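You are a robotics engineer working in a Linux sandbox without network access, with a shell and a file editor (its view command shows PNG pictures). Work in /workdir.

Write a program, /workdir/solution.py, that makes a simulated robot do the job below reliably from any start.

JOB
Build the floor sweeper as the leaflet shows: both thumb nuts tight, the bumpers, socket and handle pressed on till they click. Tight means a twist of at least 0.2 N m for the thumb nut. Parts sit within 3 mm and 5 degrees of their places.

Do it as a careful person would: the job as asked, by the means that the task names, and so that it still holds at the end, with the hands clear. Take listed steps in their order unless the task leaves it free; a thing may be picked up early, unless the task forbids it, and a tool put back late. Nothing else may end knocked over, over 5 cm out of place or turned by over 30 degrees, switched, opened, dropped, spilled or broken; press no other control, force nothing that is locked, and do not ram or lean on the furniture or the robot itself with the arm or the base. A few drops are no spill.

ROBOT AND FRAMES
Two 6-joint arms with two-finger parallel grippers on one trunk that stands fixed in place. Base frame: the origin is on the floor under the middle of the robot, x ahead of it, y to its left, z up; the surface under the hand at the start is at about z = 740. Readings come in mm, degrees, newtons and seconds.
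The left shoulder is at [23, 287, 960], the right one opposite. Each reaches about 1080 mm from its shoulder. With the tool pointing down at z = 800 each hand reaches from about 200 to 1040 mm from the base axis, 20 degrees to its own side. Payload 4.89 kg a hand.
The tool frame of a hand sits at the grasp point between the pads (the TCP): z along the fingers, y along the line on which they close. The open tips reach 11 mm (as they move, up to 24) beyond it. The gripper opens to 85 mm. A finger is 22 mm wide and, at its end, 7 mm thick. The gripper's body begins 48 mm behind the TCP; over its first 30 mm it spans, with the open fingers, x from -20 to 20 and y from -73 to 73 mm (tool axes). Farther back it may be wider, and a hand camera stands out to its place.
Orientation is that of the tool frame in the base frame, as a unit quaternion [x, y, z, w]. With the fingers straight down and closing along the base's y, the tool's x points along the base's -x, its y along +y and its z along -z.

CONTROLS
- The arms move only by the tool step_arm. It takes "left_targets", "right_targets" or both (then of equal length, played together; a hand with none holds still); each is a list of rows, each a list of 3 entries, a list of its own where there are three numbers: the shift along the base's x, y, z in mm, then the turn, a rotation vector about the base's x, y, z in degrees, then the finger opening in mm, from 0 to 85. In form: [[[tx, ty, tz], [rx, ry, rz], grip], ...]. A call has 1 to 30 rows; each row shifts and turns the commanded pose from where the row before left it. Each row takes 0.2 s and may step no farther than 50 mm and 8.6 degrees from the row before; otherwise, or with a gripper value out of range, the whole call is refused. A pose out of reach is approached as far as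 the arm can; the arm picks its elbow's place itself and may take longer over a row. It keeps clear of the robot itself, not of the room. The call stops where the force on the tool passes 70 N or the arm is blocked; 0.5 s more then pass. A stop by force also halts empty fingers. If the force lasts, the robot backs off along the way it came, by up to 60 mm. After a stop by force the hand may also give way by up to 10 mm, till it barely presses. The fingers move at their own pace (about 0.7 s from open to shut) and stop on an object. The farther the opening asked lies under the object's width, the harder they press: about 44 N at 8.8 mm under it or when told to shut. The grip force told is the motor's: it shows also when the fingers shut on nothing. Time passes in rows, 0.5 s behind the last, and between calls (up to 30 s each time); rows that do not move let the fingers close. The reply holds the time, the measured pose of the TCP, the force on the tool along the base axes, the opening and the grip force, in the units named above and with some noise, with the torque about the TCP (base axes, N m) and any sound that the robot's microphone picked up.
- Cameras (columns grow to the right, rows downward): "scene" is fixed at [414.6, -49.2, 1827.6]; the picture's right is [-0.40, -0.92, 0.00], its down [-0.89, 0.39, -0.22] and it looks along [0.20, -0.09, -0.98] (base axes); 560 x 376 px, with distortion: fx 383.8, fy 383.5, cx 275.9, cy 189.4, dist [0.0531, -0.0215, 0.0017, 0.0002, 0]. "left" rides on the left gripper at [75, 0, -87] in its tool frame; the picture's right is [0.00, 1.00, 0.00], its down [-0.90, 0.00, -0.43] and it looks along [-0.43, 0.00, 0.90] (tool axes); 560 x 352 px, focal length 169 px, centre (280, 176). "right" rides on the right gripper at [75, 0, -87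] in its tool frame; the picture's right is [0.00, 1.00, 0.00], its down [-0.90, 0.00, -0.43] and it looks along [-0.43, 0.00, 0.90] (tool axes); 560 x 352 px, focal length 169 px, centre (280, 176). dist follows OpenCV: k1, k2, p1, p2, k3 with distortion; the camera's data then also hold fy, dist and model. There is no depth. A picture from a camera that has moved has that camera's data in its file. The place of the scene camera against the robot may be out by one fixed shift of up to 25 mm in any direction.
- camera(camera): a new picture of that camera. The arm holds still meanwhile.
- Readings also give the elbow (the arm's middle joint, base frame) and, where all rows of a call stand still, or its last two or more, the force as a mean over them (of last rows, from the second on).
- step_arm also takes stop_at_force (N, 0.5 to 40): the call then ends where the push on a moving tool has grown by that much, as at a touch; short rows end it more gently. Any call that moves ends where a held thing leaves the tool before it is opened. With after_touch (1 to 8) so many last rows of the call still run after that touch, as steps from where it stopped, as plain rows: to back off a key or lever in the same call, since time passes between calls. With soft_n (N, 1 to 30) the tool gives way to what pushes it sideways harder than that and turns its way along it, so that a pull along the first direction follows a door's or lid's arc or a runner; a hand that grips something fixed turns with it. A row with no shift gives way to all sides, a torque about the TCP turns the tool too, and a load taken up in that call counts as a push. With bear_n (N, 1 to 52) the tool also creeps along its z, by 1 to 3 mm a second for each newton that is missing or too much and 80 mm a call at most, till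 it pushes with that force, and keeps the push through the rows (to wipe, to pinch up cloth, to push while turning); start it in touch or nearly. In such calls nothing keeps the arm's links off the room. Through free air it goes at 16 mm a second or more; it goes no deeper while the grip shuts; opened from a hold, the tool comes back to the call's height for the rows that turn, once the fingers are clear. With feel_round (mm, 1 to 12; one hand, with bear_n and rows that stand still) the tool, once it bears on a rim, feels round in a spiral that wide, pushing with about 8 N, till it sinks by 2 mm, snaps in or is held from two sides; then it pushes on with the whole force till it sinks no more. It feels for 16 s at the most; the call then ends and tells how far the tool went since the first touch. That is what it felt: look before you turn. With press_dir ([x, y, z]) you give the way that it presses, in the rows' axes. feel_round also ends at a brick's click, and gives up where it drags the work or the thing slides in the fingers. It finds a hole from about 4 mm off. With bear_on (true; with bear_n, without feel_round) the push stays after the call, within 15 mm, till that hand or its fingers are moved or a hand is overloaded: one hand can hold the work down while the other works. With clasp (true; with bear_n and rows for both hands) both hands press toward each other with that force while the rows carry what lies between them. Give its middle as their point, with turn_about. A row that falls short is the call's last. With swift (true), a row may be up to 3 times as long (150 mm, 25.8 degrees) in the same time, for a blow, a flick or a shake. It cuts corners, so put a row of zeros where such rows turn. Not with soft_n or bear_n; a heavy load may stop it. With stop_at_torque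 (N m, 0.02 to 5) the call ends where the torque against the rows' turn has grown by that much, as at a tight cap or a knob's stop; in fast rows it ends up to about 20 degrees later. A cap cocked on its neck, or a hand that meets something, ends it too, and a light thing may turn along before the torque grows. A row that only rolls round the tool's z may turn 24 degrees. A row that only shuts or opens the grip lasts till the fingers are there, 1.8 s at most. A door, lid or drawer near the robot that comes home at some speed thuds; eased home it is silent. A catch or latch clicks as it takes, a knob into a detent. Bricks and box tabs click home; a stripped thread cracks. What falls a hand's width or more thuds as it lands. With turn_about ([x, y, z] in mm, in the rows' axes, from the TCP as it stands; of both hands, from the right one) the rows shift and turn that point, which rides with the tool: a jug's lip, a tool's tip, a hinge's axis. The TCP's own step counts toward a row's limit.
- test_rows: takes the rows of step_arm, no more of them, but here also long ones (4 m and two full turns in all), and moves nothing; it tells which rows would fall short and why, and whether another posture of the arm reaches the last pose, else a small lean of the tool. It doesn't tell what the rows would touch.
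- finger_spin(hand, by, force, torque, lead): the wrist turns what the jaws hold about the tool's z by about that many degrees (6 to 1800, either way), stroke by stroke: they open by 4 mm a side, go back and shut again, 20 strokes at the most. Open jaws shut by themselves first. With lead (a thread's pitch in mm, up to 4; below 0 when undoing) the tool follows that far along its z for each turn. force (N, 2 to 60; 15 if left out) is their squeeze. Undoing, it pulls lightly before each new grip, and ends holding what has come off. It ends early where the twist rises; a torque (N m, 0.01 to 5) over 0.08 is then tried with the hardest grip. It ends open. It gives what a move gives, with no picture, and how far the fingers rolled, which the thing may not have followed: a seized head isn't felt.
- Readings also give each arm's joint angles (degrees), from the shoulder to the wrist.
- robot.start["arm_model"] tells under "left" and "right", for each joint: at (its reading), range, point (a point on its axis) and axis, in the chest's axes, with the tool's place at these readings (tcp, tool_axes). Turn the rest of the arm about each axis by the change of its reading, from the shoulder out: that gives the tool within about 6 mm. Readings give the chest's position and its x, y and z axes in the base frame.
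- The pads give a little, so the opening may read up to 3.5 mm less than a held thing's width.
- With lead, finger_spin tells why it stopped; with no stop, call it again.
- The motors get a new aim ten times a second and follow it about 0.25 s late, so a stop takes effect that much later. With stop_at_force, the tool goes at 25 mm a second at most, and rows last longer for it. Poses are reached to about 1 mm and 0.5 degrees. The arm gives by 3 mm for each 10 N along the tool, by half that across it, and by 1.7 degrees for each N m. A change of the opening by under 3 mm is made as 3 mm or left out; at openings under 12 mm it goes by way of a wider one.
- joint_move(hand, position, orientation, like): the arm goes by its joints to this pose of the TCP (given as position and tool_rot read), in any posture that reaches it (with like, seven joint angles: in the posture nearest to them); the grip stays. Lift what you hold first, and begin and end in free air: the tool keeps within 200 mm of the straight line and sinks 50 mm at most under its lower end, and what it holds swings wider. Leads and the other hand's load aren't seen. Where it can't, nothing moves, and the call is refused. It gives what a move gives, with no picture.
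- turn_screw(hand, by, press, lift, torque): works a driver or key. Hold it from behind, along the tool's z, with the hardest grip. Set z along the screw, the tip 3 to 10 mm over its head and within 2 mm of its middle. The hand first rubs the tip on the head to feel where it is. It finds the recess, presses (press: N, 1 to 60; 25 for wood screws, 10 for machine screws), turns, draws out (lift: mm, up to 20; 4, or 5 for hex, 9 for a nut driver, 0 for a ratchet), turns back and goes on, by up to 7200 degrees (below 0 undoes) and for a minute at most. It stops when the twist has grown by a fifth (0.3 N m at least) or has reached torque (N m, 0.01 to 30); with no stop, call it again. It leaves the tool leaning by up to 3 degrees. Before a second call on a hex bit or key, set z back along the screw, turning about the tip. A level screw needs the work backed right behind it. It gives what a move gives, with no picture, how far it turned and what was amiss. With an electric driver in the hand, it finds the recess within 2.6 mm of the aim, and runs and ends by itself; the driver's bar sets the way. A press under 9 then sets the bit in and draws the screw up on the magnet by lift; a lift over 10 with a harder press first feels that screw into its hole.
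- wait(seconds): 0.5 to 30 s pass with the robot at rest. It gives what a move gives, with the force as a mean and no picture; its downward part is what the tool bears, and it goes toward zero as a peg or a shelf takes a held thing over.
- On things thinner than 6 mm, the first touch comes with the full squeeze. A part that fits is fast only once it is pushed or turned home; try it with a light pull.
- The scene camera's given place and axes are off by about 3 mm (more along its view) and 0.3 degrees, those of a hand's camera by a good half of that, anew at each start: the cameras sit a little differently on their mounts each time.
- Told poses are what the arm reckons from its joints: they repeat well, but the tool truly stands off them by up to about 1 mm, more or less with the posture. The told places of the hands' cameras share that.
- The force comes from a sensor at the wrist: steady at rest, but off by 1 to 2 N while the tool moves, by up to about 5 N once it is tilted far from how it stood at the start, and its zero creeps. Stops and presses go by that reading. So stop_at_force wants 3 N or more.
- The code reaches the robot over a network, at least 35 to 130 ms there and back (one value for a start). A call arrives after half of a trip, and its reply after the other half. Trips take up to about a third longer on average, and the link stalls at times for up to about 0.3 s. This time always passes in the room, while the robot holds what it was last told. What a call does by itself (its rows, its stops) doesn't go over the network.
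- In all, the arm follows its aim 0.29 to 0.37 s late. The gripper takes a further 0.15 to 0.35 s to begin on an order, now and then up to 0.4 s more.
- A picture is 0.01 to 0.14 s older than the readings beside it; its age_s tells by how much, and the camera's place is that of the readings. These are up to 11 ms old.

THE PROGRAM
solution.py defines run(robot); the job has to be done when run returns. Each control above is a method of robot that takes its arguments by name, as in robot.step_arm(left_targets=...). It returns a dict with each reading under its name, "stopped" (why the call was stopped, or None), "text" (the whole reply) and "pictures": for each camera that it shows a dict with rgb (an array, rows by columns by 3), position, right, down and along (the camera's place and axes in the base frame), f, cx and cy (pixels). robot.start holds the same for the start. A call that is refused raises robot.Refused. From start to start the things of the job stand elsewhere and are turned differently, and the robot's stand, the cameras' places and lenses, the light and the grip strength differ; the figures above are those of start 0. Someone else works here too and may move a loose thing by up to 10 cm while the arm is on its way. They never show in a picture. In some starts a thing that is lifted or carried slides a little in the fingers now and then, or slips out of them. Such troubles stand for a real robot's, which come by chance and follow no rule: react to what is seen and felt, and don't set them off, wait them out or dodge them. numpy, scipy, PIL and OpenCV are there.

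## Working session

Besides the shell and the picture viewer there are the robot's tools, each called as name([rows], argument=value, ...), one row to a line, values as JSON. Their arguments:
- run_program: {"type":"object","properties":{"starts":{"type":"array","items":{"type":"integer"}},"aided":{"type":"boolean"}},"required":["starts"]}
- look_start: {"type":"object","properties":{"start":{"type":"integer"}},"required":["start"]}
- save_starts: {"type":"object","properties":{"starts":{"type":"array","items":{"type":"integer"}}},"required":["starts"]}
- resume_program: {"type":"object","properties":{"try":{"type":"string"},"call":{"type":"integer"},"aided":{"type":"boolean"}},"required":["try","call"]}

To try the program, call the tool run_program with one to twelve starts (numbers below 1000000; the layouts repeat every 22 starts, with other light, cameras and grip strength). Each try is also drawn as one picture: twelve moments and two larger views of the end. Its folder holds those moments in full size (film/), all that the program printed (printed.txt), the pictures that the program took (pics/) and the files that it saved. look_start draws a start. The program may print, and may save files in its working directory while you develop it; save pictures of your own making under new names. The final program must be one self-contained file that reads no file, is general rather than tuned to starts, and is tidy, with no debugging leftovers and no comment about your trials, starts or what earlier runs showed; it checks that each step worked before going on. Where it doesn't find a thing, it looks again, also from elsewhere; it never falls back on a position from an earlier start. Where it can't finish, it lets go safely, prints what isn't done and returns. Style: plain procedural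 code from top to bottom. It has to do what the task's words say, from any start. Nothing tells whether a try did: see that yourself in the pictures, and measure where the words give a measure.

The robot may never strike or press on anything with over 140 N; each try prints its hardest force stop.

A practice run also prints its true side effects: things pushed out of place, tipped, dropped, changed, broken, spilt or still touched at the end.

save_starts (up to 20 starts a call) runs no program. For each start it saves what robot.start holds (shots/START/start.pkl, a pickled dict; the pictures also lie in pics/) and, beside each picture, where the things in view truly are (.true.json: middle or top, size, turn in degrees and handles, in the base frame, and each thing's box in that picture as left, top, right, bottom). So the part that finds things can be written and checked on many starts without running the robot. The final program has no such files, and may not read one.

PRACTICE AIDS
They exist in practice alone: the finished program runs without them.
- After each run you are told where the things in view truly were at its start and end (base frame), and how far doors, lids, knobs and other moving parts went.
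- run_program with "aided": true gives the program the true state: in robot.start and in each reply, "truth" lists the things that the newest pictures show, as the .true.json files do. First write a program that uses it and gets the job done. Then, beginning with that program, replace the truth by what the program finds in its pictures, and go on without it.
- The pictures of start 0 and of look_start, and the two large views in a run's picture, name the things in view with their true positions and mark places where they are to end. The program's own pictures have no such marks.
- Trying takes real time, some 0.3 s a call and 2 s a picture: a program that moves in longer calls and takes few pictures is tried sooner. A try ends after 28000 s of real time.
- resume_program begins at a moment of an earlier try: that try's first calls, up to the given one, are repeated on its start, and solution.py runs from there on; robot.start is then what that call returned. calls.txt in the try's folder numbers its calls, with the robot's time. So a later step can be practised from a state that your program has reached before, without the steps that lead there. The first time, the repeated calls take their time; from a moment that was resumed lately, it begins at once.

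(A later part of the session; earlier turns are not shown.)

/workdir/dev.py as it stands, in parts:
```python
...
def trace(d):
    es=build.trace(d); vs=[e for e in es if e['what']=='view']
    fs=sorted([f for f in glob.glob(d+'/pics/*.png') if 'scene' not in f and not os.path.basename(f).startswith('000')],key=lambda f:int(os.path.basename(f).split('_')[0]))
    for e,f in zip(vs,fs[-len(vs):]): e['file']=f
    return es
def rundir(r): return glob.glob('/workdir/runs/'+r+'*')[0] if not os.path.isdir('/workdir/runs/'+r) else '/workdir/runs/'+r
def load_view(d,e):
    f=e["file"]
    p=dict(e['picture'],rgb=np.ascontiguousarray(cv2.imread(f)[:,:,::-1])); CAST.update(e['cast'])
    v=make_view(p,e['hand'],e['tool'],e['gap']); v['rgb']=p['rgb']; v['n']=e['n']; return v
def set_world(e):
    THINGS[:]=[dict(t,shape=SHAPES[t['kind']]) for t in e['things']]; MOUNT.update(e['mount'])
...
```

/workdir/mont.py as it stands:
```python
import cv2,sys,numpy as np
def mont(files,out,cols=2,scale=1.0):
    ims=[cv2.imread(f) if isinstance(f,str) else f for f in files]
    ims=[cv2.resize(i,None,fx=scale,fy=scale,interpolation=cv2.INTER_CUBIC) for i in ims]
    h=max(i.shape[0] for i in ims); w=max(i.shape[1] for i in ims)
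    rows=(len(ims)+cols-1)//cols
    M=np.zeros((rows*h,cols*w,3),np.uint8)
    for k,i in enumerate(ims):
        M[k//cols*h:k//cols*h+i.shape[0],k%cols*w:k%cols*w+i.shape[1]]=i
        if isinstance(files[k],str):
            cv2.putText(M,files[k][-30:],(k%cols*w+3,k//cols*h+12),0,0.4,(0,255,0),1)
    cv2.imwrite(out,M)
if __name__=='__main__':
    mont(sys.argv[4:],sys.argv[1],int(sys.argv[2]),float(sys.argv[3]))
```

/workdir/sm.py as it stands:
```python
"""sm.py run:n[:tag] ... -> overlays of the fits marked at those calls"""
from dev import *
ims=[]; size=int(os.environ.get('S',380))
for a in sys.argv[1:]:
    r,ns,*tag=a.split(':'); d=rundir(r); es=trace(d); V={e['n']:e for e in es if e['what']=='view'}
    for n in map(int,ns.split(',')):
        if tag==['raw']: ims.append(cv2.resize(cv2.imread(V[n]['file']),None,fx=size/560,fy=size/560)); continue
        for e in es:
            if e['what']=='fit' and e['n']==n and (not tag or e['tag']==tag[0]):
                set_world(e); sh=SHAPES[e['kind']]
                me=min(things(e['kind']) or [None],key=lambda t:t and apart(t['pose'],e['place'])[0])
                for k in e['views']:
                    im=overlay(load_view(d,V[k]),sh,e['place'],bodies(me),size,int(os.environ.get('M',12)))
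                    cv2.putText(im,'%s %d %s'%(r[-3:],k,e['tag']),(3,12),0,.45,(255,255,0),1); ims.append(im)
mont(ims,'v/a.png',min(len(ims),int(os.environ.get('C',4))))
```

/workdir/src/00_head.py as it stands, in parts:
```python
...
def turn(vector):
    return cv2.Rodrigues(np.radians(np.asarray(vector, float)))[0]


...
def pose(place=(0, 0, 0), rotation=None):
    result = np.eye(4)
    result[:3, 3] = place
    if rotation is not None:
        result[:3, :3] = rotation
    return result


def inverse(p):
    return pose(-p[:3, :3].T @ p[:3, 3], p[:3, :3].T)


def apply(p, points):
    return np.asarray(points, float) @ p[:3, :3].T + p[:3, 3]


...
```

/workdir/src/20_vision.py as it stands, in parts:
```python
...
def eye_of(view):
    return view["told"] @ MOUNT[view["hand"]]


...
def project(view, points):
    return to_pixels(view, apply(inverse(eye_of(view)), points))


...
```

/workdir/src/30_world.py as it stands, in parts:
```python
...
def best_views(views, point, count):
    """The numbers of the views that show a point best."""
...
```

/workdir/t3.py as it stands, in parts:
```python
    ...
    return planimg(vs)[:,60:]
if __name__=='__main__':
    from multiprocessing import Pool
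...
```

run_program(starts=[0,2,4], aided=true)

```text
start 0: the program ran to its end; ended at 867 s after 373 calls; force stops 0; side effects: none; picture: runs/009_start0/film.png
truly, at the start (base frame, mm): sweeper chassis middle [628.0, -84.0, 768.0], turned -95.0 degrees; brush roller middle [441.0, -427.0, 759.0], turned -43.0 degrees; drive wheel middle [932.0, -430.0, 754.0], turned 139.0 degrees; drive wheel middle [668.0, -450.0, 754.0], turned 143.0 degrees; drive wheel middle [779.0, -447.0, 754.0], turned 130.0 degrees; drive wheel middle [867.0, -486.0, 754.0], turned 53.0 degrees; brush comb middle [645.0, -345.0, 761.0], turned -90.0 degrees; dust pan middle [664.0, 96.0, 756.0], turned -3.0 degrees; brush comb middle [692.0, -345.0, 761.0], turned -90.0 degrees; dust pan middle [868.0, 181.0, 756.0], turned -132.0 degrees; sweeper cover middle [505.0, 225.0, 757.0], turned 5.0 degrees; thumb nut middle [766.0, 117.0, 747.0], turned 156.0 degrees; corner bumper middle [775.0, -137.0, 755.0], turned 2.0 degrees; thumb nut middle [481.0, -75.0, 747.0], turned -174.0 degrees; corner bumper middle [426.0, -220.0, 747.0], turned 175.0 degrees; handle socket middle [770.0, -42.0, 760.0], turned 19.0 degrees
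truly, at the end (base frame, mm): sweeper chassis middle [627.0, -84.0, 768.0], turned -95.0 degrees; brush roller middle [626.0, -84.0, 759.0], turned 85.0 degrees; drive wheel middle [660.0, -171.0, 759.0], turned -94.0 degrees; drive wheel middle [593.0, 3.0, 759.0], turned -95.0 degrees; drive wheel middle [673.0, -3.0, 759.0], turned -95.0 degrees; drive wheel middle [580.0, -164.0, 759.0], turned -94.0 degrees; brush comb middle [601.0, -82.0, 765.0], turned -95.0 degrees; dust pan middle [664.0, 96.0, 756.0], turned -3.0 degrees; brush comb middle [651.0, -90.0, 765.0], turned 85.0 degrees; dust pan middle [868.0, 181.0, 756.0], turned -132.0 degrees; sweeper cover middle [505.0, 225.0, 757.0], turned 5.0 degrees; thumb nut middle [766.0, 117.0, 747.0], turned 156.0 degrees; corner bumper middle [775.0, -137.0, 755.0], turned 2.0 degrees; thumb nut middle [481.0, -75.0, 747.0], turned -174.0 degrees; corner bumper middle [426.0, -220.0, 747.0], turned 175.0 degrees; handle socket middle [770.0, -42.0, 760.0], turned 19.0 degrees
comb: the comb does not sit in its place
comb: the fingers can't get at the comb
comb: the fingers can't get at the comb
calls 373 clock 867.3 real 1023 cpu 135

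start 2: the program ran to its end; ended at 775 s after 392 calls; force stops 0; side effects: none; picture: runs/009_start2/film.png
truly, at the start (base frame, mm): sweeper chassis middle [645.0, -90.0, 768.0], turned -90.0 degrees; brush roller middle [512.0, -186.0, 758.0], turned -104.0 degrees; drive wheel middle [587.0, -293.0, 766.0], turned 128.0 degrees; drive wheel middle [767.0, -406.0, 766.0], turned 105.0 degrees; drive wheel middle [856.0, -389.0, 754.0], turned -148.0 degrees; drive wheel middle [673.0, -453.0, 754.0], turned -99.0 degrees; brush comb middle [645.0, -345.0, 761.0], turned -90.0 degrees; dust pan middle [747.0, 217.0, 756.0], turned -89.0 degrees; brush comb middle [692.0, -345.0, 761.0], turned -90.0 degrees; dust pan middle [820.0, 214.0, 756.0], turned -94.0 degrees; sweeper cover middle [559.0, 242.0, 757.0], turned 79.0 degrees; thumb nut middle [680.0, 87.0, 747.0], turned -133.0 degrees; corner bumper middle [834.0, -137.0, 747.0], turned 101.0 degrees; thumb nut middle [750.0, 93.0, 747.0], turned 74.0 degrees; corner bumper middle [767.0, -225.0, 751.0], turned -160.0 degrees; handle socket middle [913.0, 186.0, 752.0], turned -168.0 degrees
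truly, at the end (base frame, mm): sweeper chassis middle [646.0, -90.0, 768.0], turned -89.0 degrees; brush roller middle [646.0, -90.0, 759.0], turned -89.0 degrees; drive wheel middle [605.0, -7.0, 759.0], turned 91.0 degrees; drive wheel middle [608.0, -174.0, 759.0], turned 91.0 degrees; drive wheel middle [689.0, -173.0, 759.0], turned -89.0 degrees; drive wheel middle [685.0, -5.0, 759.0], turned -89.0 degrees; brush comb middle [621.0, -90.0, 765.0], turned -89.0 degrees; dust pan middle [747.0, 217.0, 756.0], turned -89.0 degrees; brush comb middle [672.0, -89.0, 765.0], turned 91.0 degrees; dust pan middle [820.0, 214.0, 756.0], turned -94.0 degrees; sweeper cover middle [559.0, 242.0, 757.0], turned 79.0 degrees; thumb nut middle [680.0, 87.0, 747.0], turned -133.0 degrees; corner bumper middle [834.0, -137.0, 747.0], turned 101.0 degrees; thumb nut middle [750.0, 93.0, 747.0], turned 74.0 degrees; corner bumper middle [767.0, -225.0, 751.0], turned -160.0 degrees; telescopic handle middle [812.0, -411.0, 853.0], turned -90.0 degrees
wheel: no way leads to where the hands meet
comb: the comb does not sit in its place
comb: the comb does not sit in its place
comb: the comb does not sit in its place
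calls 392 clock 775.1 real 949 cpu 124

start 4: the program ran to its end; ended at 780 s after 350 calls; force stops 0; side effects: fs comb0 is still touched; picture: runs/009_start4/film.png
truly, at the start (base frame, mm): sweeper chassis middle [572.0, 119.0, 768.0], turned 14.0 degrees; brush roller middle [635.0, -145.0, 769.0], turned -90.0 degrees; drive wheel middle [843.0, -40.0, 759.0], turned -173.0 degrees; drive wheel middle [540.0, -122.0, 754.0], turned 61.0 degrees; drive wheel middle [914.0, -115.0, 754.0], turned -108.0 degrees; drive wheel middle [850.0, -261.0, 754.0], turned -161.0 degrees; brush comb middle [695.0, -145.0, 761.0], turned -90.0 degrees; dust pan middle [759.0, 411.0, 756.0], turned 148.0 degrees; brush comb middle [742.0, -145.0, 761.0], turned -90.0 degrees; dust pan middle [920.0, 415.0, 756.0], turned -100.0 degrees; sweeper cover middle [577.0, 357.0, 757.0], turned 107.0 degrees; thumb nut middle [840.0, 162.0, 755.0], turned -90.0 degrees; corner bumper middle [747.0, 212.0, 747.0], turned -93.0 degrees; thumb nut middle [762.0, 308.0, 747.0], turned 128.0 degrees; corner bumper middle [764.0, -283.0, 747.0], turned 158.0 degrees; handle socket middle [891.0, 68.0, 752.0], turned -76.0 degrees
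truly, at the end (base frame, mm): sweeper chassis middle [571.0, 119.0, 768.0], turned 14.0 degrees; brush roller middle [572.0, 120.0, 759.0], turned -166.0 degrees; drive wheel middle [480.0, 138.0, 759.0], turned -166.0 degrees; drive wheel middle [499.0, 61.0, 759.0], turned -166.0 degrees; drive wheel middle [643.0, 179.0, 759.0], turned 14.0 degrees; drive wheel middle [662.0, 100.0, 759.0], turned 14.0 degrees; brush comb middle [571.0, 94.0, 797.0], turned -168.0 degrees; brush comb middle [742.0, -145.0, 761.0], turned -90.0 degrees; dust pan middle [920.0, 415.0, 756.0], turned -100.0 degrees; sweeper cover middle [577.0, 357.0, 757.0], turned 107.0 degrees; corner bumper middle [764.0, -283.0, 747.0], turned 158.0 degrees; handle socket middle [891.0, 68.0, 752.0], turned -76.0 degrees; telescopic handle middle [862.0, -211.0, 853.0], turned -90.0 degrees; sweeper parts holder middle [840.0, 110.0, 750.0], turned -90.0 degrees; sweeper parts holder middle [750.0, -145.0, 756.0], turned -90.0 degrees; sweeper leaflet middle [1029.0, 98.0, 873.0], turned -89.0 degrees
wheel: the wheel does not sit in its place
comb: the comb does not sit in its place
comb: the comb is not where it was
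comb: the comb has to be taken anew
calls 350 clock 780.0 real 926 cpu 137
```

```bash
cd /workdir && for s in 0 2 4; do echo == $s; ./lg 009_start$s | grep -e mounts -e lowered -e SEATED -e TROUBLE -e comb -e 'NO ROUTE' -e handover | cut -c1-140; done
```

```text
== 0
[49 154s] mounts ([-0.39 0.56 -2.92 0.1 -0.12 -0.1 ] [-1. 1.17 -4.03 -0.06 0.24 -0.03]) [627.31 -83.94 740. ]
[72 207s] lowered roller 0 True 2.87 3.00 [ 0.6 -0.2 0.1]
[78 218s] SEATED? roller [ 0.06 0.26 19.3 ] (0.27 0.24) 0.45 [ 4.22 -0.44 13.75] (6.99 8.60) 0.43
[92 250s] handover 19 [460.33 4.33 863.62] [ 0.72 0.62 -0.32] [-0.57 -0.72 -0.39]
[116 308s] lowered wheel 0 True 2.97 2.00 [ 2.2 -1.1 1.7]
[122 317s] SEATED? wheel [-84.09 -40.01 19.3 ] (0.09 0.09) 0.54 [-82.8 -38.58 24.92] (5.92 3.83) 0.50
[140 376s] handover 36 [488.46 62.28 875.95] [ 0.32 0.88 -0.35] [-0.48 -0.86 -0.18]
[165 438s] lowered wheel 0 True 2.29 2.00 [-0.8 -0.3 0.1]
[171 447s] SEATED? wheel [-83.79 40.08 19.31] (0.22 0.17) 0.60 [-81.09 40.41 18.42] (3.06 8.60) 0.50
[189 502s] handover 12 [507.13 31.88 837.31] [ 0.02 0.79 -0.61] [-0.24 -0.91 -0.34]
[217 573s] lowered wheel 0 True 2.12 2.00 [-2. -0.7 0.8]
[223 583s] SEATED? wheel [ 84.17 -40. 19.32] (0.17 0.15) 0.48 [ 85.26 -39.84 23.47] (4.35 14.21) 0.34
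[241 632s] handover 49 [478.28 80. 884.89] [ 0.32 0.86 -0.39] [-0.37 -0.92 -0.14]
[268 700s] lowered wheel 0 True 1.92 2.00 [-1. -1.1 0.6]
[274 710s] SEATED? wheel [83.69 40.09 19.31] (0.33 0.16) 0.55 [81.65 40.52 20.01] (2.51 8.12) 0.49
[280 729s] refind comb [ 645.4 -343.96 761.18] [-0.02 -0. 1. ] (0.48 0.52 0.15) moved 6.08
[284 740s] take comb [-0.03 -0.02 0.03 -0.02 -0.02 0.01] 0.93 0.26
[292 750s] hold comb [ 0.07 0.27 -0.05 0.39 0.68 -0.27] 0.58 0.63 True
[294 754s] hold comb [-0.05 0.05 -0.01 0.07 -0.18 0.13] 0.41 0.32 False
[297 758s] hold comb [-0.08 0.08 -0.02 0.11 -0.46 0.1 ] 0.27 0.27 False
[300 763s] lowered comb 0 False 11.03 7.00 [0.3 0.1 0.7]
[302 764s] hold comb [-0.03 0.03 -0.02 0.05 -0.34 -0.07] 0.42 0.42 False
[306 769s] lowered comb 1 False 11.20 7.00 [ 1. -0.4 1.7]
[308 770s] hold comb [ 0.22 -0.05 -0.11 -0.09 1.89 -0.05] 0.33 0.40 False
[312 776s] lowered comb 2 False 11.14 7.00 [ 0.8 -0.3 2.2]
[314 777s] hold comb [-0.16 0.13 -0.05 0.19 -0.97 0.14] 0.36 0.41 False
[318 783s] lowered comb 3 True 6.55 7.00 [ 1.7 -0.9 1.1]
[324 791s] SEATED? comb [ 0. -24.88 25. ] (0.12 0.38) 0.12 [ 3.24 -23.12 28.35] (5.03 14.56) 0.21
[324 791s] STATE comb
[329 802s] refind comb [ 691.2 -345.11 762.81] [ 0.03 -0.01 1. ] (0.51 0.54 0.09) moved 4.42
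[331 806s] take comb [ 0.26 0.02 0.02 0.06 0.12 -0.1 ] 0.91 0.21
[339 816s] hold comb [ 0.12 -0.01 -0.01 -0.02 1.18 -0.12] 0.74 0.72 True
[342 827s] hold comb [ -1.92 -0.04 -2.39 -1.63 -13.64 0.78] 0.10 0.44 True
[345 831s] hold comb [ 0.23 0.18 -0.03 0.41 1.33 -0.07] 0.13 0.77 True
[348 835s] lowered comb 0 False 16.47 8.00 [ 0.5 -0.3 2. ]
[350 836s] hold comb [ 0.14 0.15 -0.03 0.36 1.21 -0.22] 0.64 0.62 False
[354 841s] lowered comb 1 False 16.66 8.00 [ 2.2 -1.2 2.1]
[356 842s] hold comb [ 0.16 0.21 -0.02 0.43 0.35 0.16] 0.54 0.58 False
[359 847s] lowered comb 2 True 8.61 8.00 [ 1.3 -3. 2.6]
[365 855s] SEATED? comb [ 0.01 24.96 24.99] (0.04 0.33) 0.26 [ 4.36 23.06 23.07] (5.15 12.69) 0.61
[365 855s] TROUBLE comb the comb does not sit in its place
[369 860s] refind comb [650.58 -89.88 765.45] [-0.01 0.17 0.99] (0.48 0.55 0.18) moved 3.11
[369 860s] TROUBLE comb the fingers can't get at the comb
[373 867s] refind comb [646.71 -94.02 761.37] [0.14 0.24 0.96] (0.29 0.30 0.06) moved 6.98
[373 867s] TROUBLE comb the fingers can't get at the comb
== 2
[51 153s] mounts ([ 1.4 1.81 1.38 0.13 0.14 -0.12] [ 1.03 1.88 -1.74 -0.11 0.01 0.01]) [644.81 -89.63 740. ]
[72 194s] lowered roller 0 True 3.63 4.00 [ 0.9 -0.4 -0.5]
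[78 201s] SEATED? roller [ 0.1 -0.13 19.3 ] (0.17 0.35) 0.52 [-8.21 0.03 16.6 ] (8.64 4.73) 0.55
[101 239s] lowered wheel 0 True 2.28 2.00 [2.6 0.4 0.1]
[107 248s] SEATED? wheel [-84.07 -39.79 19.32] (0.22 0.06) 0.45 [-82.94 -39.18 21.41] (2.50 7.65) 0.37
[122 284s] handover 8 [498.03 -22.86 820.95] [ 0.03 0.75 -0.66] [ 0.16 -0.82 -0.54]
[147 340s] lowered wheel 0 True 3.85 2.00 [ 3.6 -0.7 3.1]
[153 352s] SEATED? wheel [-83.9 39.99 19.3 ] (0.10 0.05) 0.59 [-82.44 40.37 23.72] (4.70 3.50) 0.50
[178 409s] lowered wheel 0 True 1.97 2.00 [ 0.2 0.2 -0.4]
[184 419s] SEATED? wheel [ 83.91 -39.87 19.31] (0.16 0.05) 0.55 [ 81.86 -36.94 21.95] (4.58 15.91) 0.48
[199 452s] handover 7 [497.21 24.04 841.31] [-0.11 0.75 -0.65] [ 0.23 -0.8 -0.55]
[199 452s] NO ROUTE right [ 861.23 -386.96 801.31] [497.21 24.04 841.31] (4.97 30.00)
[199 452s] TROUBLE wheel no way leads to where the hands meet
[200 458s] handover 12 [521.89 -28.83 824.34] [-0.08 0.7 -0.71] [ 0.24 -0.84 -0.48]
[226 517s] lowered wheel 0 True 1.91 2.00 [ 0.1 -0.2 0.1]
[232 528s] SEATED? wheel [84.02 40.04 19.3 ] (0.04 0.03) 0.53 [84.56 40.1 17.58] (1.81 1.79) 0.47
[238 546s] refind comb [ 645.15 -344.14 760.27] [-0.02 -0.01 1. ] (0.67) moved 4.98
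[240 549s] take comb [-0.02 0.02 0.01 0.11 -0.01 -0.04] 0.96 0.14
[246 556s] hold comb [-0.02 0.16 -0.02 0.24 0.2 0.21] 0.56 0.69 True
[248 561s] hold comb [-0.09 0.01 -0.01 0.01 -0.58 0.03] 0.73 0.73 True
[251 564s] hold comb [-0.09 0.14 -0.04 0.21 -0.45 0.05] 0.64 0.78 True
[255 569s] lowered comb 0 True 7.80 8.00 [ 0. -0.1 0.3]
[261 579s] SEATED? comb [ -0.02 -24.99 25. ] (0.02 0.13) 0.22 [ 2.71 -23.95 41.41] (16.66 6.98) 0.23
[261 579s] STATE comb
[265 588s] refind comb [ 691.7 -344.84 761.56] [ 0.01 -0. 1. ] (0.61) moved 3.18
[267 590s] take comb [0.19 0.03 0.01 0.13 0.09 0.01] 0.96 0.29
[275 599s] hold comb [-0.02 0.07 0.07 0.1 -0.21 0.34] 0.77 0.81 True
[278 610s] hold comb [ 0.01 0.11 -0.07 0.16 0.21 -0.34] 0.32 0.46 False
[281 614s] hold comb [ 0.01 -0.01 -0.01 -0.01 0.09 -0.31] 0.39 0.39 False
[285 619s] lowered comb 0 False 12.80 8.00 [ 0. -0.8 0.8]
[287 620s] hold comb [ 9.58 0.84 12.63 -2.54 -1.94 -1.14] 0.40 0.67 True
[291 626s] lowered comb 1 False 11.12 8.00 [-1.2 0.9 0.6]
[293 627s] hold comb [ 0.34 0.48 -0.23 -1.28 0.99 0. ] 0.65 0.51 False
[297 632s] lowered comb 2 True 9.07 8.00 [-3.8 -1. 3.5]
[303 642s] SEATED? comb [-0. 24.89 25. ] (0.11 0.19) 0.25 [ 4.52 29.66 28.43] (7.35 39.30) 0.56
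[303 642s] TROUBLE comb the comb does not sit in its place
[307 649s] refind comb [673.25 -94.99 759.27] [ 0.69 -0.14 0.71] (0.50 0.03 0.47) moved 9.46
[309 655s] take comb [-1.7 -0.28 0.57 1.02 -1.3 0.8 ] 0.63 0.60
[317 664s] hold comb [ 0.27 0.06 -0.09 0.09 2.05 0.01] 0.66 0.66 True
[320 674s] hold comb [ 0.13 0.01 -0.05 0.02 0.99 0.04] 0.55 0.52 False
[323 678s] hold comb [ 0.05 0.25 -0.02 0.38 0.46 0.28] 0.54 0.71 True
[327 682s] lowered comb 0 False 11.95 8.00 [-3.3 0.3 1.9]
[329 684s] hold comb [ 0.15 -0.1 -0.06 -0.17 1.13 -0.3 ] 0.67 0.69 False
[332 688s] lowered comb 1 False 12.25 8.00 [-3.6 0.6 1.1]
[334 688s] hold comb [ 0.19 -0.05 -0.06 -0.1 1.48 -0.32] 0.66 0.60 False
[336 691s] lowered comb 2 False 12.09 8.00 [-2.9 1.1 0.7]
[338 692s] hold comb [ 0.16 -0.06 -0.05 -0.13 1.2 -0.45] 0.56 0.68 False
[342 697s] lowered comb 3 False 13.50 8.00 [-2.2 0.5 0.4]
[344 698s] hold comb [ 0.16 -0.09 -0.05 -0.17 1.35 -0.41] 0.60 0.58 False
[348 704s] lowered comb 4 False 11.88 8.00 [-3.2 0.6 0.7]
[350 704s] hold comb [-0.08 -0.03 -0.01 -0.05 -0.46 -0.06] 0.76 0.80 True
[352 707s] lowered comb 5 False 14.72 8.00 [-1.6 0.1 0.4]
[354 708s] hold comb [ 0.22 -0.01 -0.06 -0.03 1.75 -0.19] 0.56 0.58 False
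[356 711s] lowered comb 6 False 10.33 8.00 [-3.1 1. 1.6]
[362 722s] SEATED? comb [ 0. 24.95 25. ] (0.05 0.09) 0.22 [ 9.16 30.34 22.72] (10.84 26.39) 0.56
[362 722s] TROUBLE comb the comb does not sit in its place
[366 729s] refind comb [ 674.7 -102.82 764.19] [0.66 0.18 0.73] (0.84) moved 5.37
[368 736s] take comb [-0.37 0.06 0.11 -0.4 -0.35 -0.45] 0.74 0.02
[376 745s] hold comb [ 0.05 0.06 -0.02 0.03 0.52 0.26] 0.47 0.49 True
[379 755s] hold comb [-0.1 0.11 0.01 0.2 -0.4 -0.11] 0.30 0.33 False
[382 759s] hold comb [-0.11 0.04 -0.01 0.05 -0.35 0.04] 0.42 0.44 False
[386 764s] lowered comb 0 True 9.41 10.00 [ 0. -0.1 0.7]
[392 775s] SEATED? comb [ 0.01 24.91 25. ] (0.09 0.08) 0.19 [-2.32 21.72 25.79] (4.10 7.23) 0.37
[392 775s] TROUBLE comb the comb does not sit in its place
== 4
[48 147s] mounts ([ 0.4 1.09 -1.54 0.05 0.26 -0.22] [ 1.17 1.97 -3.4 0.14 0.04 0.05]) [570.65 118.56 740. ]
[72 195s] lowered roller 0 True 4.30 4.00 [-0.4 -0.2 -0.3]
[78 206s] SEATED? roller [ 0.24 -0.03 19.32] (0.24 0.22) 0.53 [1.27 1.24 9.27] (10.19 6.05) 0.45
[92 232s] handover 4 [540.67 -42.28 833.14] [-0.1 0.86 -0.51] [ 0.11 -0.84 -0.53]
[116 287s] lowered wheel 0 True 3.17 2.00 [ 0.8 -2.2 0.6]
[122 297s] SEATED? wheel [-83.85 -40. 19.3 ] (0.15 0.09) 0.51 [-85.9 -42.25 34.66] (15.64 3.26) 0.50
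[146 347s] lowered wheel 0 True 2.37 2.00 [ 0.3 0. -0.1]
[152 356s] SEATED? wheel [-84.05 40.05 19.31] (0.07 0.10) 0.51 [-79.74 41. 23.51] (6.08 13.86) 0.43
[166 391s] handover 0 [540. -40. 817.9] [ 0. 0.86 -0.51] [ 0. -0.86 -0.51]
[190 443s] lowered wheel 0 True 1.78 2.00 [ 0.3 -0.8 0.2]
[196 451s] SEATED? wheel [ 83.92 -40. 19.3 ] (0.08 0.08) 0.54 [ 84.17 -40.83 22.21] (3.03 2.77) 0.55
[214 501s] handover 13 [505.29 -45. 827.6 ] [ 0.22 0.82 -0.53] [-0.49 -0.73 -0.48]
[243 576s] lowered wheel 0 False 6.78 2.00 [ 0.9 -3.4 0.2]
[249 582s] lowered wheel 1 False 8.21 2.00 [-0.2 -1.1 -0.1]
[255 589s] lowered wheel 2 True 2.28 2.00 [ 0. -0.2 0.1]
[261 599s] SEATED? wheel [83.95 40.03 19.3 ] (0.06 0.03) 0.19 [84.92 45.4 31.51] (13.38 9.10) 0.55
[261 599s] TROUBLE wheel the wheel does not sit in its place
[286 648s] lowered wheel 0 True 2.70 2.00 [ 0.2 -0.7 0.1]
[292 658s] SEATED? wheel [84.1 40.06 19.31] (0.11 0.08) 0.54 [86.87 42.85 26.04] (7.86 22.00) 0.45
[297 674s] refind comb [ 694.4 -142.4 760.36] [-0.04 0. 1. ] (0.77) moved 3.39
[299 680s] take comb [-0.62 -0.01 0. -0.04 -0.29 -0.19] 0.70 -0.10
[307 690s] hold comb [0.1 0.05 0.02 0.08 0.45 0.28] 0.60 0.58 True
[309 695s] hold comb [ 0.01 0.06 -0.02 0.09 0. -0.32] 0.48 0.39 False
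[312 699s] hold comb [-0.08 0.13 0. 0.19 -0.26 -0.31] 0.41 0.43 False
[314 702s] lowered comb 0 False 11.50 8.00 [0. 0.3 0.6]
[316 704s] hold comb [ -3.01 -0.1 -6.21 0.91 -33.89 0.43] 0.37 0.60 True
[320 710s] lowered comb 1 True 7.96 8.00 [-7.3 0. 8.9]
[326 719s] SEATED? comb [ -0. -24.9 25. ] (0.10 0.46) 0.13 [ -5.71 -25. 25.37] (5.72 18.12) 0.55
[326 719s] TROUBLE comb the comb does not sit in its place
[331 733s] refind comb [ 740.64 -144.21 760.98] [ 0. -0. 1.] (0.56 0.55 0.16) moved 3.57
[333 737s] take comb [-0.21 -0.01 -0. -0.03 -0.1 -0.08] 0.74 -0.22
[333 737s] TROUBLE comb the comb is not where it was
[338 752s] refind comb [570.21 92.62 766.55] [ 0.25 -0.21 0.95] (0.70) moved 1.95
[342 770s] take comb [-0.13 0.48 0.08 0.78 0.42 -0.39] 0.64 -0.14
[350 780s] hold comb [ 3.68 0.21 8.61 1.48 -26.19 3.02] 0.26 0.63 True
[350 780s] NO ROUTE right [573.58 84.12 821.3 ] [ 481.06 -132.54 849.71] (-6.63 -150.00)
[350 780s] NO ROUTE right [573.58 84.12 821.3 ] [ 461.06 -132.54 849.71] (-6.63 -150.00)
[350 780s] NO ROUTE right [573.58 84.12 821.3 ] [ 481.06 -152.54 849.71] (-6.63 -150.00)
[350 780s] NO ROUTE right [573.58 84.12 821.3 ] [ 441.06 -132.54 849.71] (-6.63 -150.00)
[350 780s] NO ROUTE right [573.58 84.12 821.3 ] [ 461.06 -152.54 849.71] (-6.63 -150.00)
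[350 780s] TROUBLE comb the comb has to be taken anew
```

```bash
cd /workdir && S=370 C=4 python3 sm.py 009_start0:280,292,302,324 009_start2:251,261,281,287 009_start4:312,316 && echo ok
```

```text
ok
```

View /workdir/v/a.png

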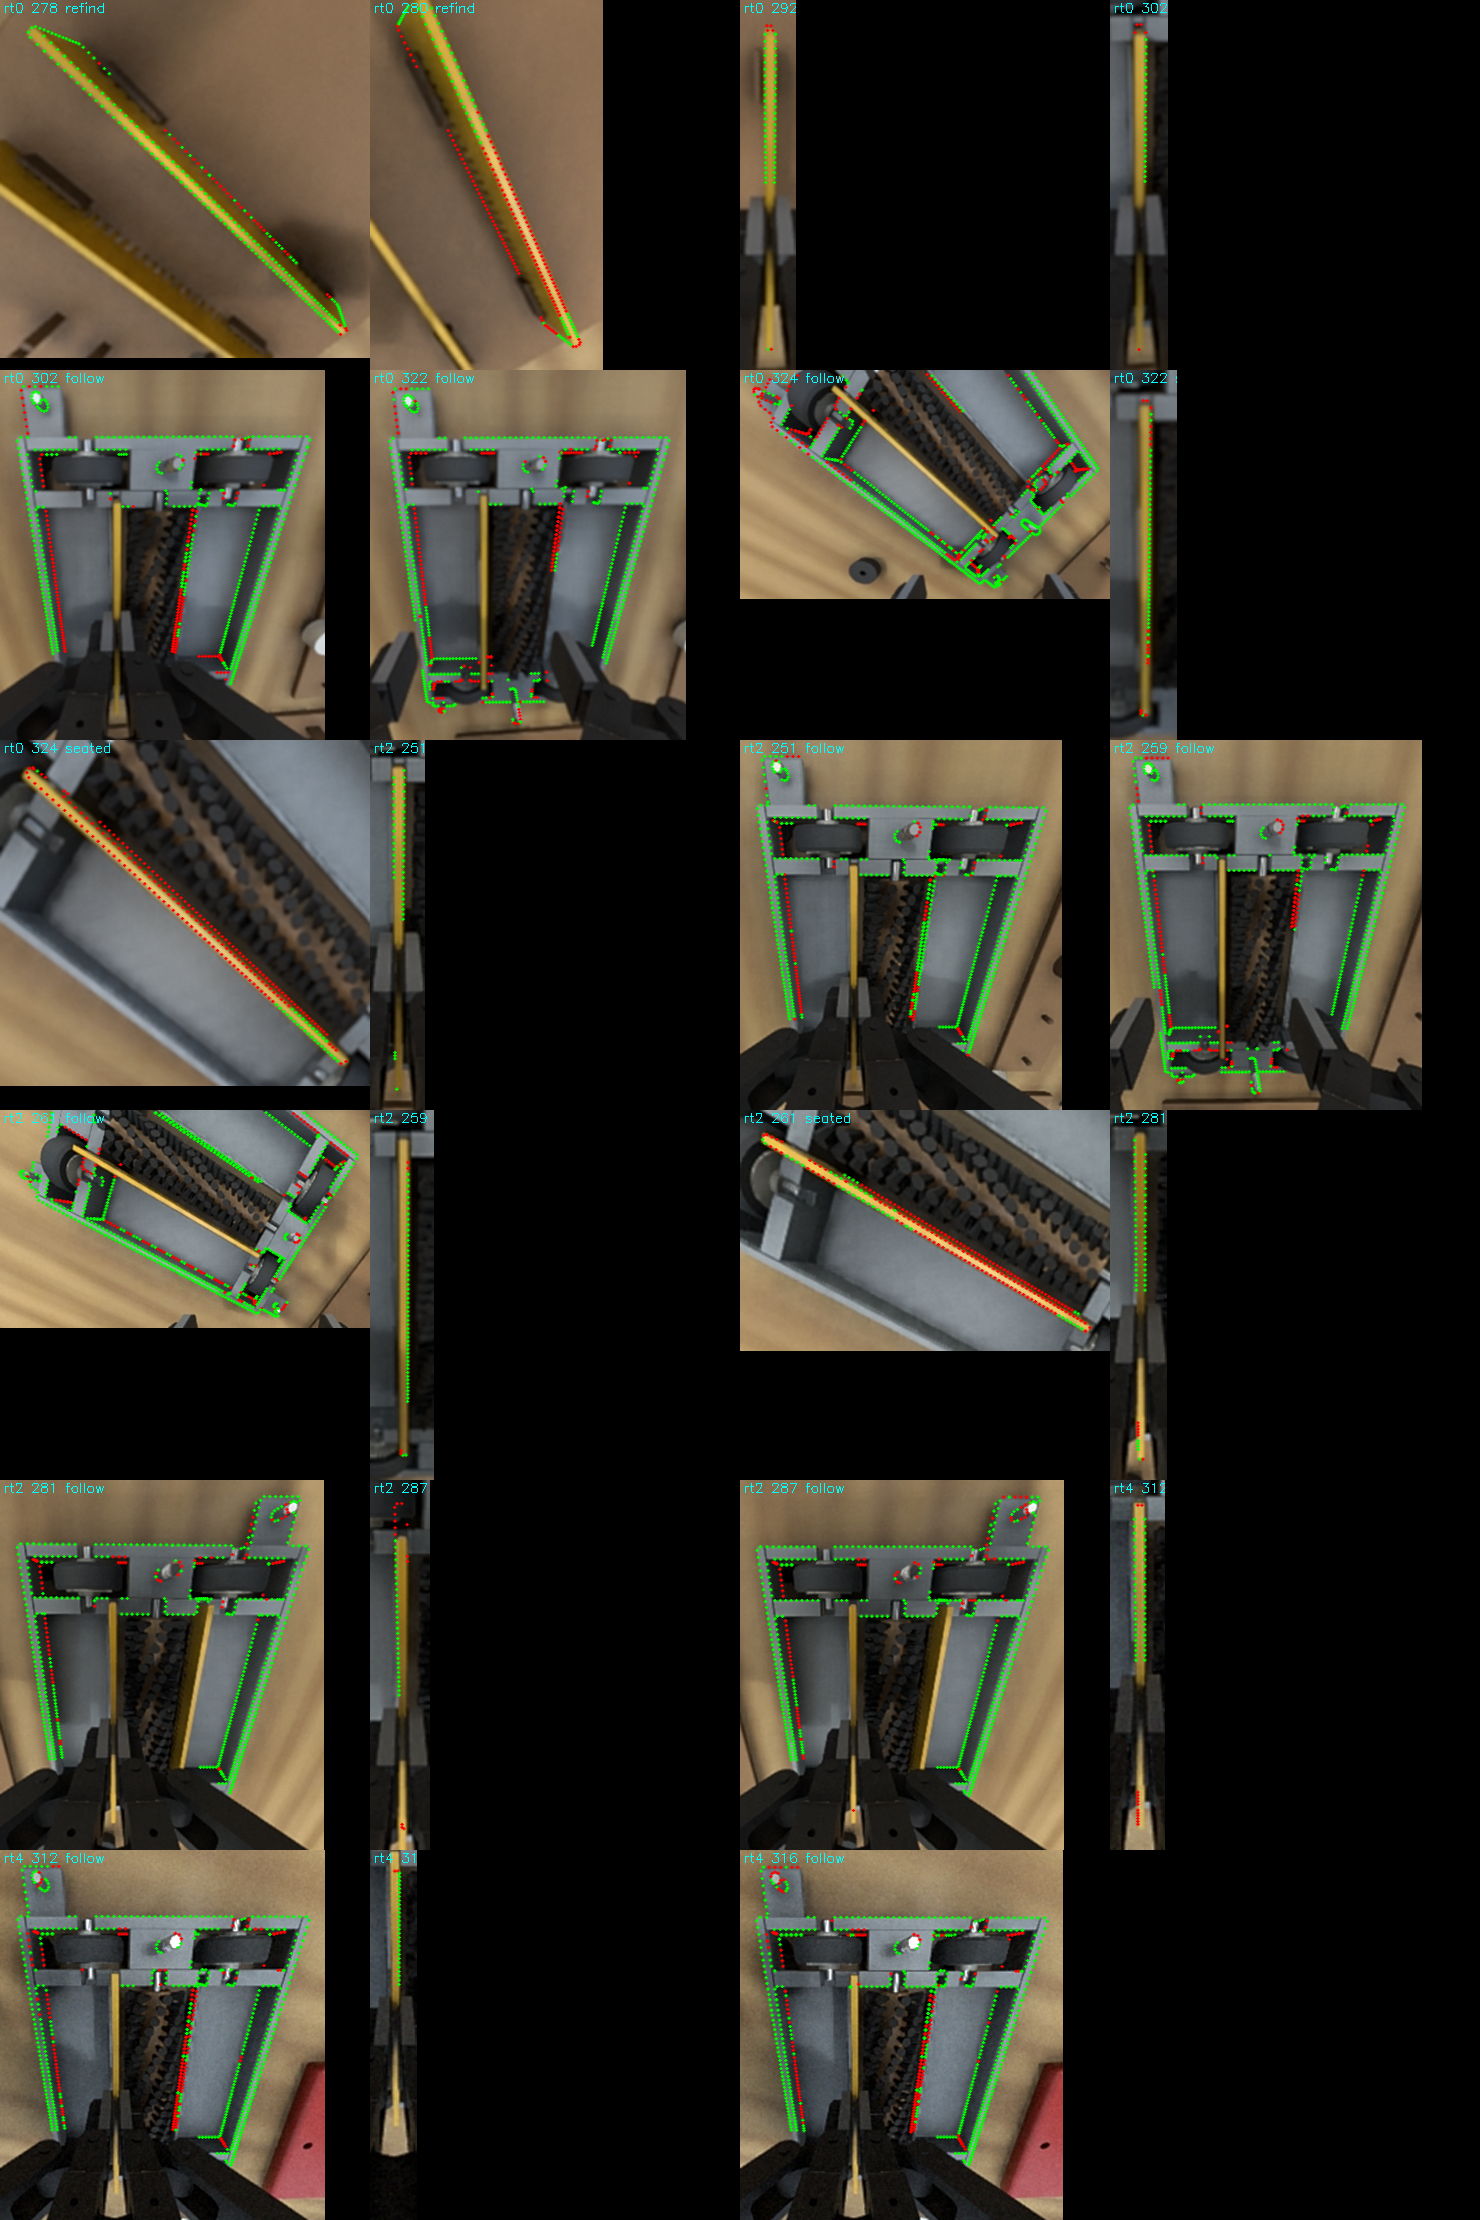

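```bash
cd /workdir && cat > zm.py <<'E'
from dev import *
def rect(v,frame,xs,ys,s=14):
    """orthophoto of plane z=0 of frame"""
    X_,Y_=np.meshgrid(np.arange(xs[0],xs[1],1/s),np.arange(ys[1],ys[0],-1/s))
    px=project(v,apply(frame,np.dstack([X_,Y_,0*X_]))).astype('f')
    im=cv2.remap((np.clip(v['image'][...,::-1]/2,0,1)**.7*255).astype('u1'),px[...,0],px[...,1],cv2.INTER_CUBIC)
    for x in range(int(np.ceil(xs[0]/5))*5,xs[1],5):
        u=int((x-xs[0])*s); cv2.line(im,(u,0),(u,6),(0,255,0)); 
        if x%10==0: cv2.putText(im,str(x),(u-8,18),0,.4,(0,255,0))
        for y in range(int(np.ceil(ys[0]/5))*5,ys[1],5): cv2.circle(im,(u,int((ys[1]-y)*s)),1,(0,255,0),-1)
    for y in range(int(np.ceil(ys[0]/5))*5,ys[1],5): cv2.putText(im,str(y),(0,int((ys[1]-y)*s)+4),0,.4,(0,255,0))
    return im
if __name__=='__main__':
    ims=[]
    for r in('009_start2','009_start4'):
        d=rundir(r); es=trace(d); V={e['n']:e for e in es if e['what']=='view'}; c=[]
        for e in es:
            if e['what']=='fit' and e['kind']=='chassis' and e['tag']=='follow' and e['n']<245 and len(e['views'])==1:
                set_world(e); v=load_view(d,V[e['n']])
                for sx in(1,-1):
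                    for sy in(1,-1):
                        p=apply(e['place'],(sx*70,sy*25,26)); l=apply(inverse(e['place']),eye_of(v)[:3,3])-(sx*70,sy*25,26)
                        if best_views([v],p,1): c.append((np.linalg.norm(l)+abs(l[1])*2+abs(l[0]),v,e['place']@pose((0,0,26.6),np.diag([sx,sy,1.])),l))
        for _,v,f,l in sorted(c,key=lambda a:a[0])[:2]: ims.append(rect(v,f,(57,83),(15,47))); print(l)
    top=np.hstack(ims); ims=[]
    for r in('009_start2','009_start4'):
        d=rundir(r); es=trace(d); V={e['n']:e for e in es if e['what']=='view'}; c=[]
        f=[e for e in es if e['what']=='fit' and e['kind']=='comb' and e['tag']=='refind'][0]; set_world(f)
        for n,e in V.items():
            if n<=f['n']:
                v=load_view(d,e); l=apply(inverse(f['place']),eye_of(v)[:3,3])
                if all(best_views([v],apply(f['place'],(x,0,0)),1) for x in(-70,0,70)): c.append((l@l/abs(l[1]),v,l))
        for _,v,l in sorted(c,key=lambda a:a[0])[:1]: ims.append(cv2.resize(rect(v,f['place']@pose(rotation=turn(X*90)),(-80,80),(-17,17),9),(top.shape[1],306))); print(l)
    cv2.imwrite('v/a.png',np.vstack([top]+ims))
E
python3 zm.py
```

```text
[ 11.48  -9.03 131.73]
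[-14.97  -9.82 132.19]
[-12.03  10.13 134.38]
[ -5.64  24.22 111.72]
[ -96.79 -204.62  138.56]
[-157.53  -99.55  130.24]
```

View /workdir/v/a.png

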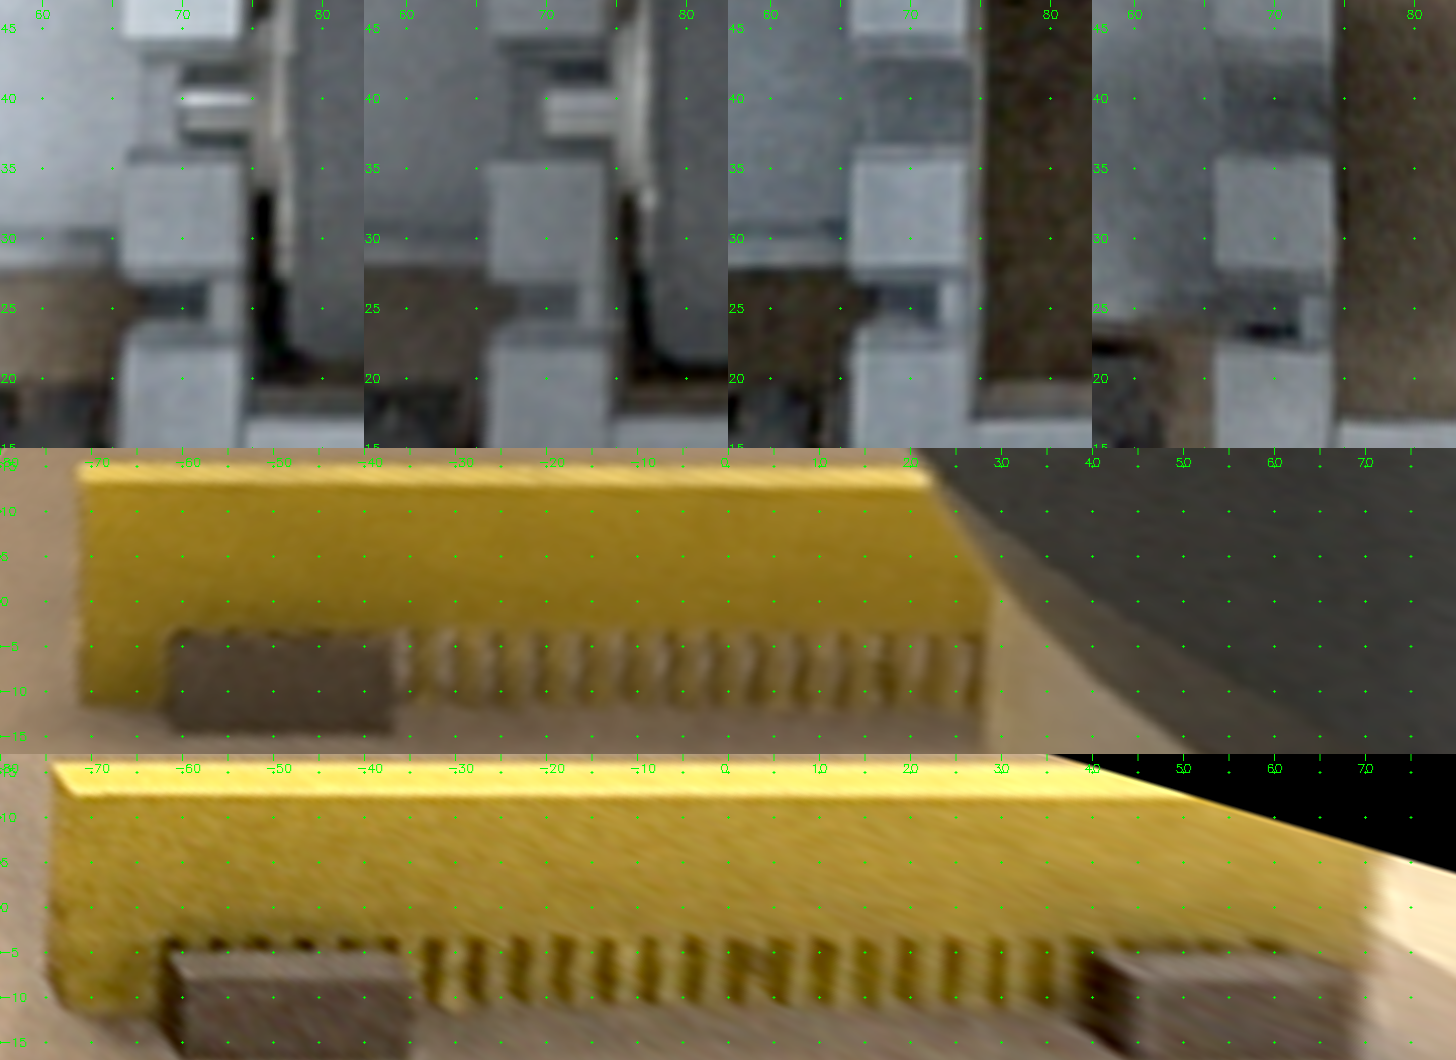

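```bash
cd /workdir && W=260 ./lg 009_start0 295 321 all | grep -v -e view -e hold; python3 - <<'E'
from dev import *
for r,ns in(('009_start0',(297,302,308,314,345,350,356)),('009_start2',(251,281,287)),('009_start4',(312,316))):
    es=trace(rundir(r)); V={e['n']:e for e in es if e['what']=='view'}
    for n in ns:
        ch=[e for e in es if e['what']=='fit' and e['n']==n and e['tag']=='follow'][0]['place']; h=[e for e in es if e['what']=='fit' and e['n']==n and e['tag']=='hold'][0]['place']
        t=inverse(ch)@V[n]['tool']; c=inverse(ch)@h
        print(r,n,t[:3,3],t[:3,0]*70,t[:3,2]*57,'| comb',c[:3,3],c[:3,0]*70)
E
```

```text
[295 756s] . step right 5 0.00 p (601.80 -82.00 831.70) F (-0.10 -0.50 0.60) T (0.08 0.00 0.02) gap 2.70 38.50 
[296 758s] . step right 5 0.00 {'stop_at_force': 5} p (601.80 -82.10 812.30) F (0.40 0.20 0.30) T (-0.03 0.08 0.01) gap 2.70 38.30 
[297 758s] follow chassis [ 0.12 -0.22 0.08 0. -0. 0.04] 0.74
[298 760s] . step right 2 0.00 p (602.10 -82.10 808.70) F (0.10 -0.90 0.00) T (0.12 0.04 0.03) gap 2.70 38.50 
[299 761s] . step right 2 0.00 p (602.20 -82.10 808.70) F (0.50 -1.20 0.30) T (0.17 0.08 0.02) gap 2.70 38.10 
[300 763s] . step right 4 0.00 {'stop_at_force': 6} p (602.40 -82.00 802.10) F (0.30 0.10 0.70) T (0.02 -0.06 0.06) gap 2.70 38.40 stopped in row 4 (right hand): TOUCH the tool got
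[300 763s] lowered comb 0 False 11.03 7.00 [0.3 0.1 0.7]
[301 764s] . step right 2 0.00 p (602.60 -82.20 811.60) F (-0.10 -0.20 -0.30) T (0.03 -0.01 0.02) gap 2.70 38.30 
[302 764s] follow chassis [-0.14 -0.22 -0.17 -0. 0. -0.04] 0.73
[303 765s] . step right 2 0.00 p (601.70 -82.00 809.30) F (-0.20 -0.40 0.10) T (0.05 0.00 0.03) gap 2.70 38.60 
[304 766s] . step right 2 0.00 p (601.70 -82.00 809.30) F (-0.20 -0.30 0.20) T (0.05 0.00 0.02) gap 2.70 38.90 
[305 768s] . step right 2 0.00 p (601.60 -81.80 809.30) F (-0.30 0.00 0.80) T (0.01 -0.02 0.02) gap 2.70 38.90 
[306 769s] . step right 4 0.00 {'stop_at_force': 6} p (602.20 -82.10 802.10) F (1.00 -0.40 1.70) T (-0.08 -0.01 0.10) gap 2.70 38.50 stopped in row 4 (right hand): TOUCH the tool got
[306 769s] lowered comb 1 False 11.20 7.00 [ 1. -0.4 1.7]
[307 770s] . step right 2 0.00 p (601.20 -81.70 811.00) F (0.20 -0.30 -0.40) T (0.04 0.04 0.00) gap 2.70 38.50 
[308 770s] follow chassis [-0.16 0.13 0.26 0. -0. -0. ] 0.74
[309 772s] . step right 2 0.00 p (600.90 -82.30 808.80) F (0.10 -0.40 0.60) T (0.04 0.03 0.01) gap 2.70 38.50 
[310 773s] . step right 2 0.00 p (602.30 -83.20 809.40) F (0.00 -0.10 0.20) T (0.02 0.01 0.01) gap 2.70 38.40 
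[311 774s] . step right 2 0.00 p (602.30 -83.20 809.20) F (-0.60 0.10 0.00) T (-0.02 -0.08 0.01) gap 2.70 38.70 
[312 776s] . step right 4 0.00 {'stop_at_force': 6} p (602.40 -83.00 802.30) F (0.80 -0.30 2.20) T (-0.19 0.12 0.03) gap 2.70 39.00 stopped in row 4 (right hand): TOUCH the tool got
[312 776s] lowered comb 2 False 11.14 7.00 [ 0.8 -0.3 2.2]
[313 777s] . step right 2 0.00 p (602.10 -83.10 810.40) F (0.40 0.10 -0.20) T (-0.03 0.07 0.00) gap 2.70 38.70 
[314 777s] follow chassis [ 0.03 0.2 -0.11 -0. 0. 0.01] 0.73
[315 779s] . step right 2 0.00 p (602.60 -81.40 808.70) F (0.30 -0.40 -0.30) T (0.03 0.04 0.01) gap 2.70 38.30 
[316 780s] . step right 2 0.00 p (602.70 -81.40 808.70) F (0.30 -0.30 -0.40) T (0.02 0.06 0.01) gap 2.70 38.30 
[317 781s] . step right 2 0.00 p (601.70 -81.00 808.70) F (0.10 -0.70 0.40) T (0.08 0.04 0.01) gap 2.70 38.20 
[318 783s] . step right 4 0.00 {'stop_at_force': 6} p (602.30 -80.80 797.60) F (1.70 -0.90 1.10) T (0.05 0.08 0.09) gap 2.70 38.90 
[318 783s] lowered comb 3 True 6.55 7.00 [ 1.7 -0.9 1.1]
[319 784s] . step right 3 8.10 p (602.30 -80.80 797.50) F (0.40 -0.60 0.70) T (0.08 0.06 0.03) gap 8.00 0.00 
[320 785s] . step right 3 8.10 p (602.00 -80.50 833.40) F (0.00 -0.40 0.10) T (0.03 0.02 0.00) gap 8.00 0.00 
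[321 788s] . step right 3 70.00 p (602.10 -80.50 833.10) F (0.00 -0.10 -0.30) T (0.00 0.02 -0.01) gap 70.30 0.10 
009_start0 297 [ -0.26 -25.8   72.34] [-69.99   0.09  -1.17] [  0.95   0.37 -56.99] | comb [  0.19 -25.28  46.25] [-69.99  -0.11  -0.9 ]
009_start0 302 [ -0.45 -24.88  71.81] [-69.99   0.34  -0.97] [  0.79   0.36 -56.99] | comb [ -0.12 -24.41  45.72] [-70.    -0.08  -0.55]
009_start0 308 [ -0.7  -26.14  70.95] [-69.99   0.34  -0.97] [  0.79   0.36 -56.99] | comb [ -0.62 -25.75  44.94] [-69.97  -0.08   2.18]
009_start0 314 [  0.82 -25.13  70.46] [-69.99   0.35  -0.98] [  0.8    0.2  -56.99] | comb [  1.27 -24.63  44.4 ] [-69.99   0.19  -1.32]
009_start0 345 [-3.13 24.79 68.16] [68.37  0.64 15.  ] [ 12.2    1.66 -55.65] | comb [ 0.42 25.34 44.64] [69.98  0.22  1.5 ]
009_start0 350 [-3.22 24.74 68.76] [68.68  0.62 13.53] [ 11.     1.52 -55.91] | comb [-0.05 25.07 45.21] [69.98  0.48  1.49]
009_start0 356 [-2.96 24.38 68.6 ] [68.58  0.16 14.05] [ 11.43   1.05 -55.83] | comb [ 0.42 24.47 45.07] [69.99 -0.49  0.95]
009_start2 251 [ -0.14 -25.05  71.2 ] [-69.99  -0.59   0.69] [ -0.56   0.08 -57.  ] | comb [ -0.2  -24.7   45.09] [-70.    -0.25  -0.32]
009_start2 281 [ 0.27 25.25 71.74] [70.    0.58  0.4 ] [  0.32   0.   -57.  ] | comb [ 0.41 25.18 45.51] [70.    0.55  0.25]
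009_start2 287 [ 0.57 25.45 71.58] [70.   0.1 -0. ] [ -0.     0.16 -57.  ] | comb [10.13 24.66 32.71] [69.94  1.02 -2.63]
009_start4 312 [ -0.4  -24.8   71.39] [-70.    -0.21  -0.59] [  0.48   0.17 -57.  ] | comb [ -0.19 -24.53  45.2 ] [70.    0.23  0.36]
009_start4 316 [  0.17 -24.67  71.62] [-69.99  -0.22  -0.87] [  0.71   0.14 -57.  ] | comb [  3.33 -24.66  51.69] [57.92 -0.45 39.3 ]
```

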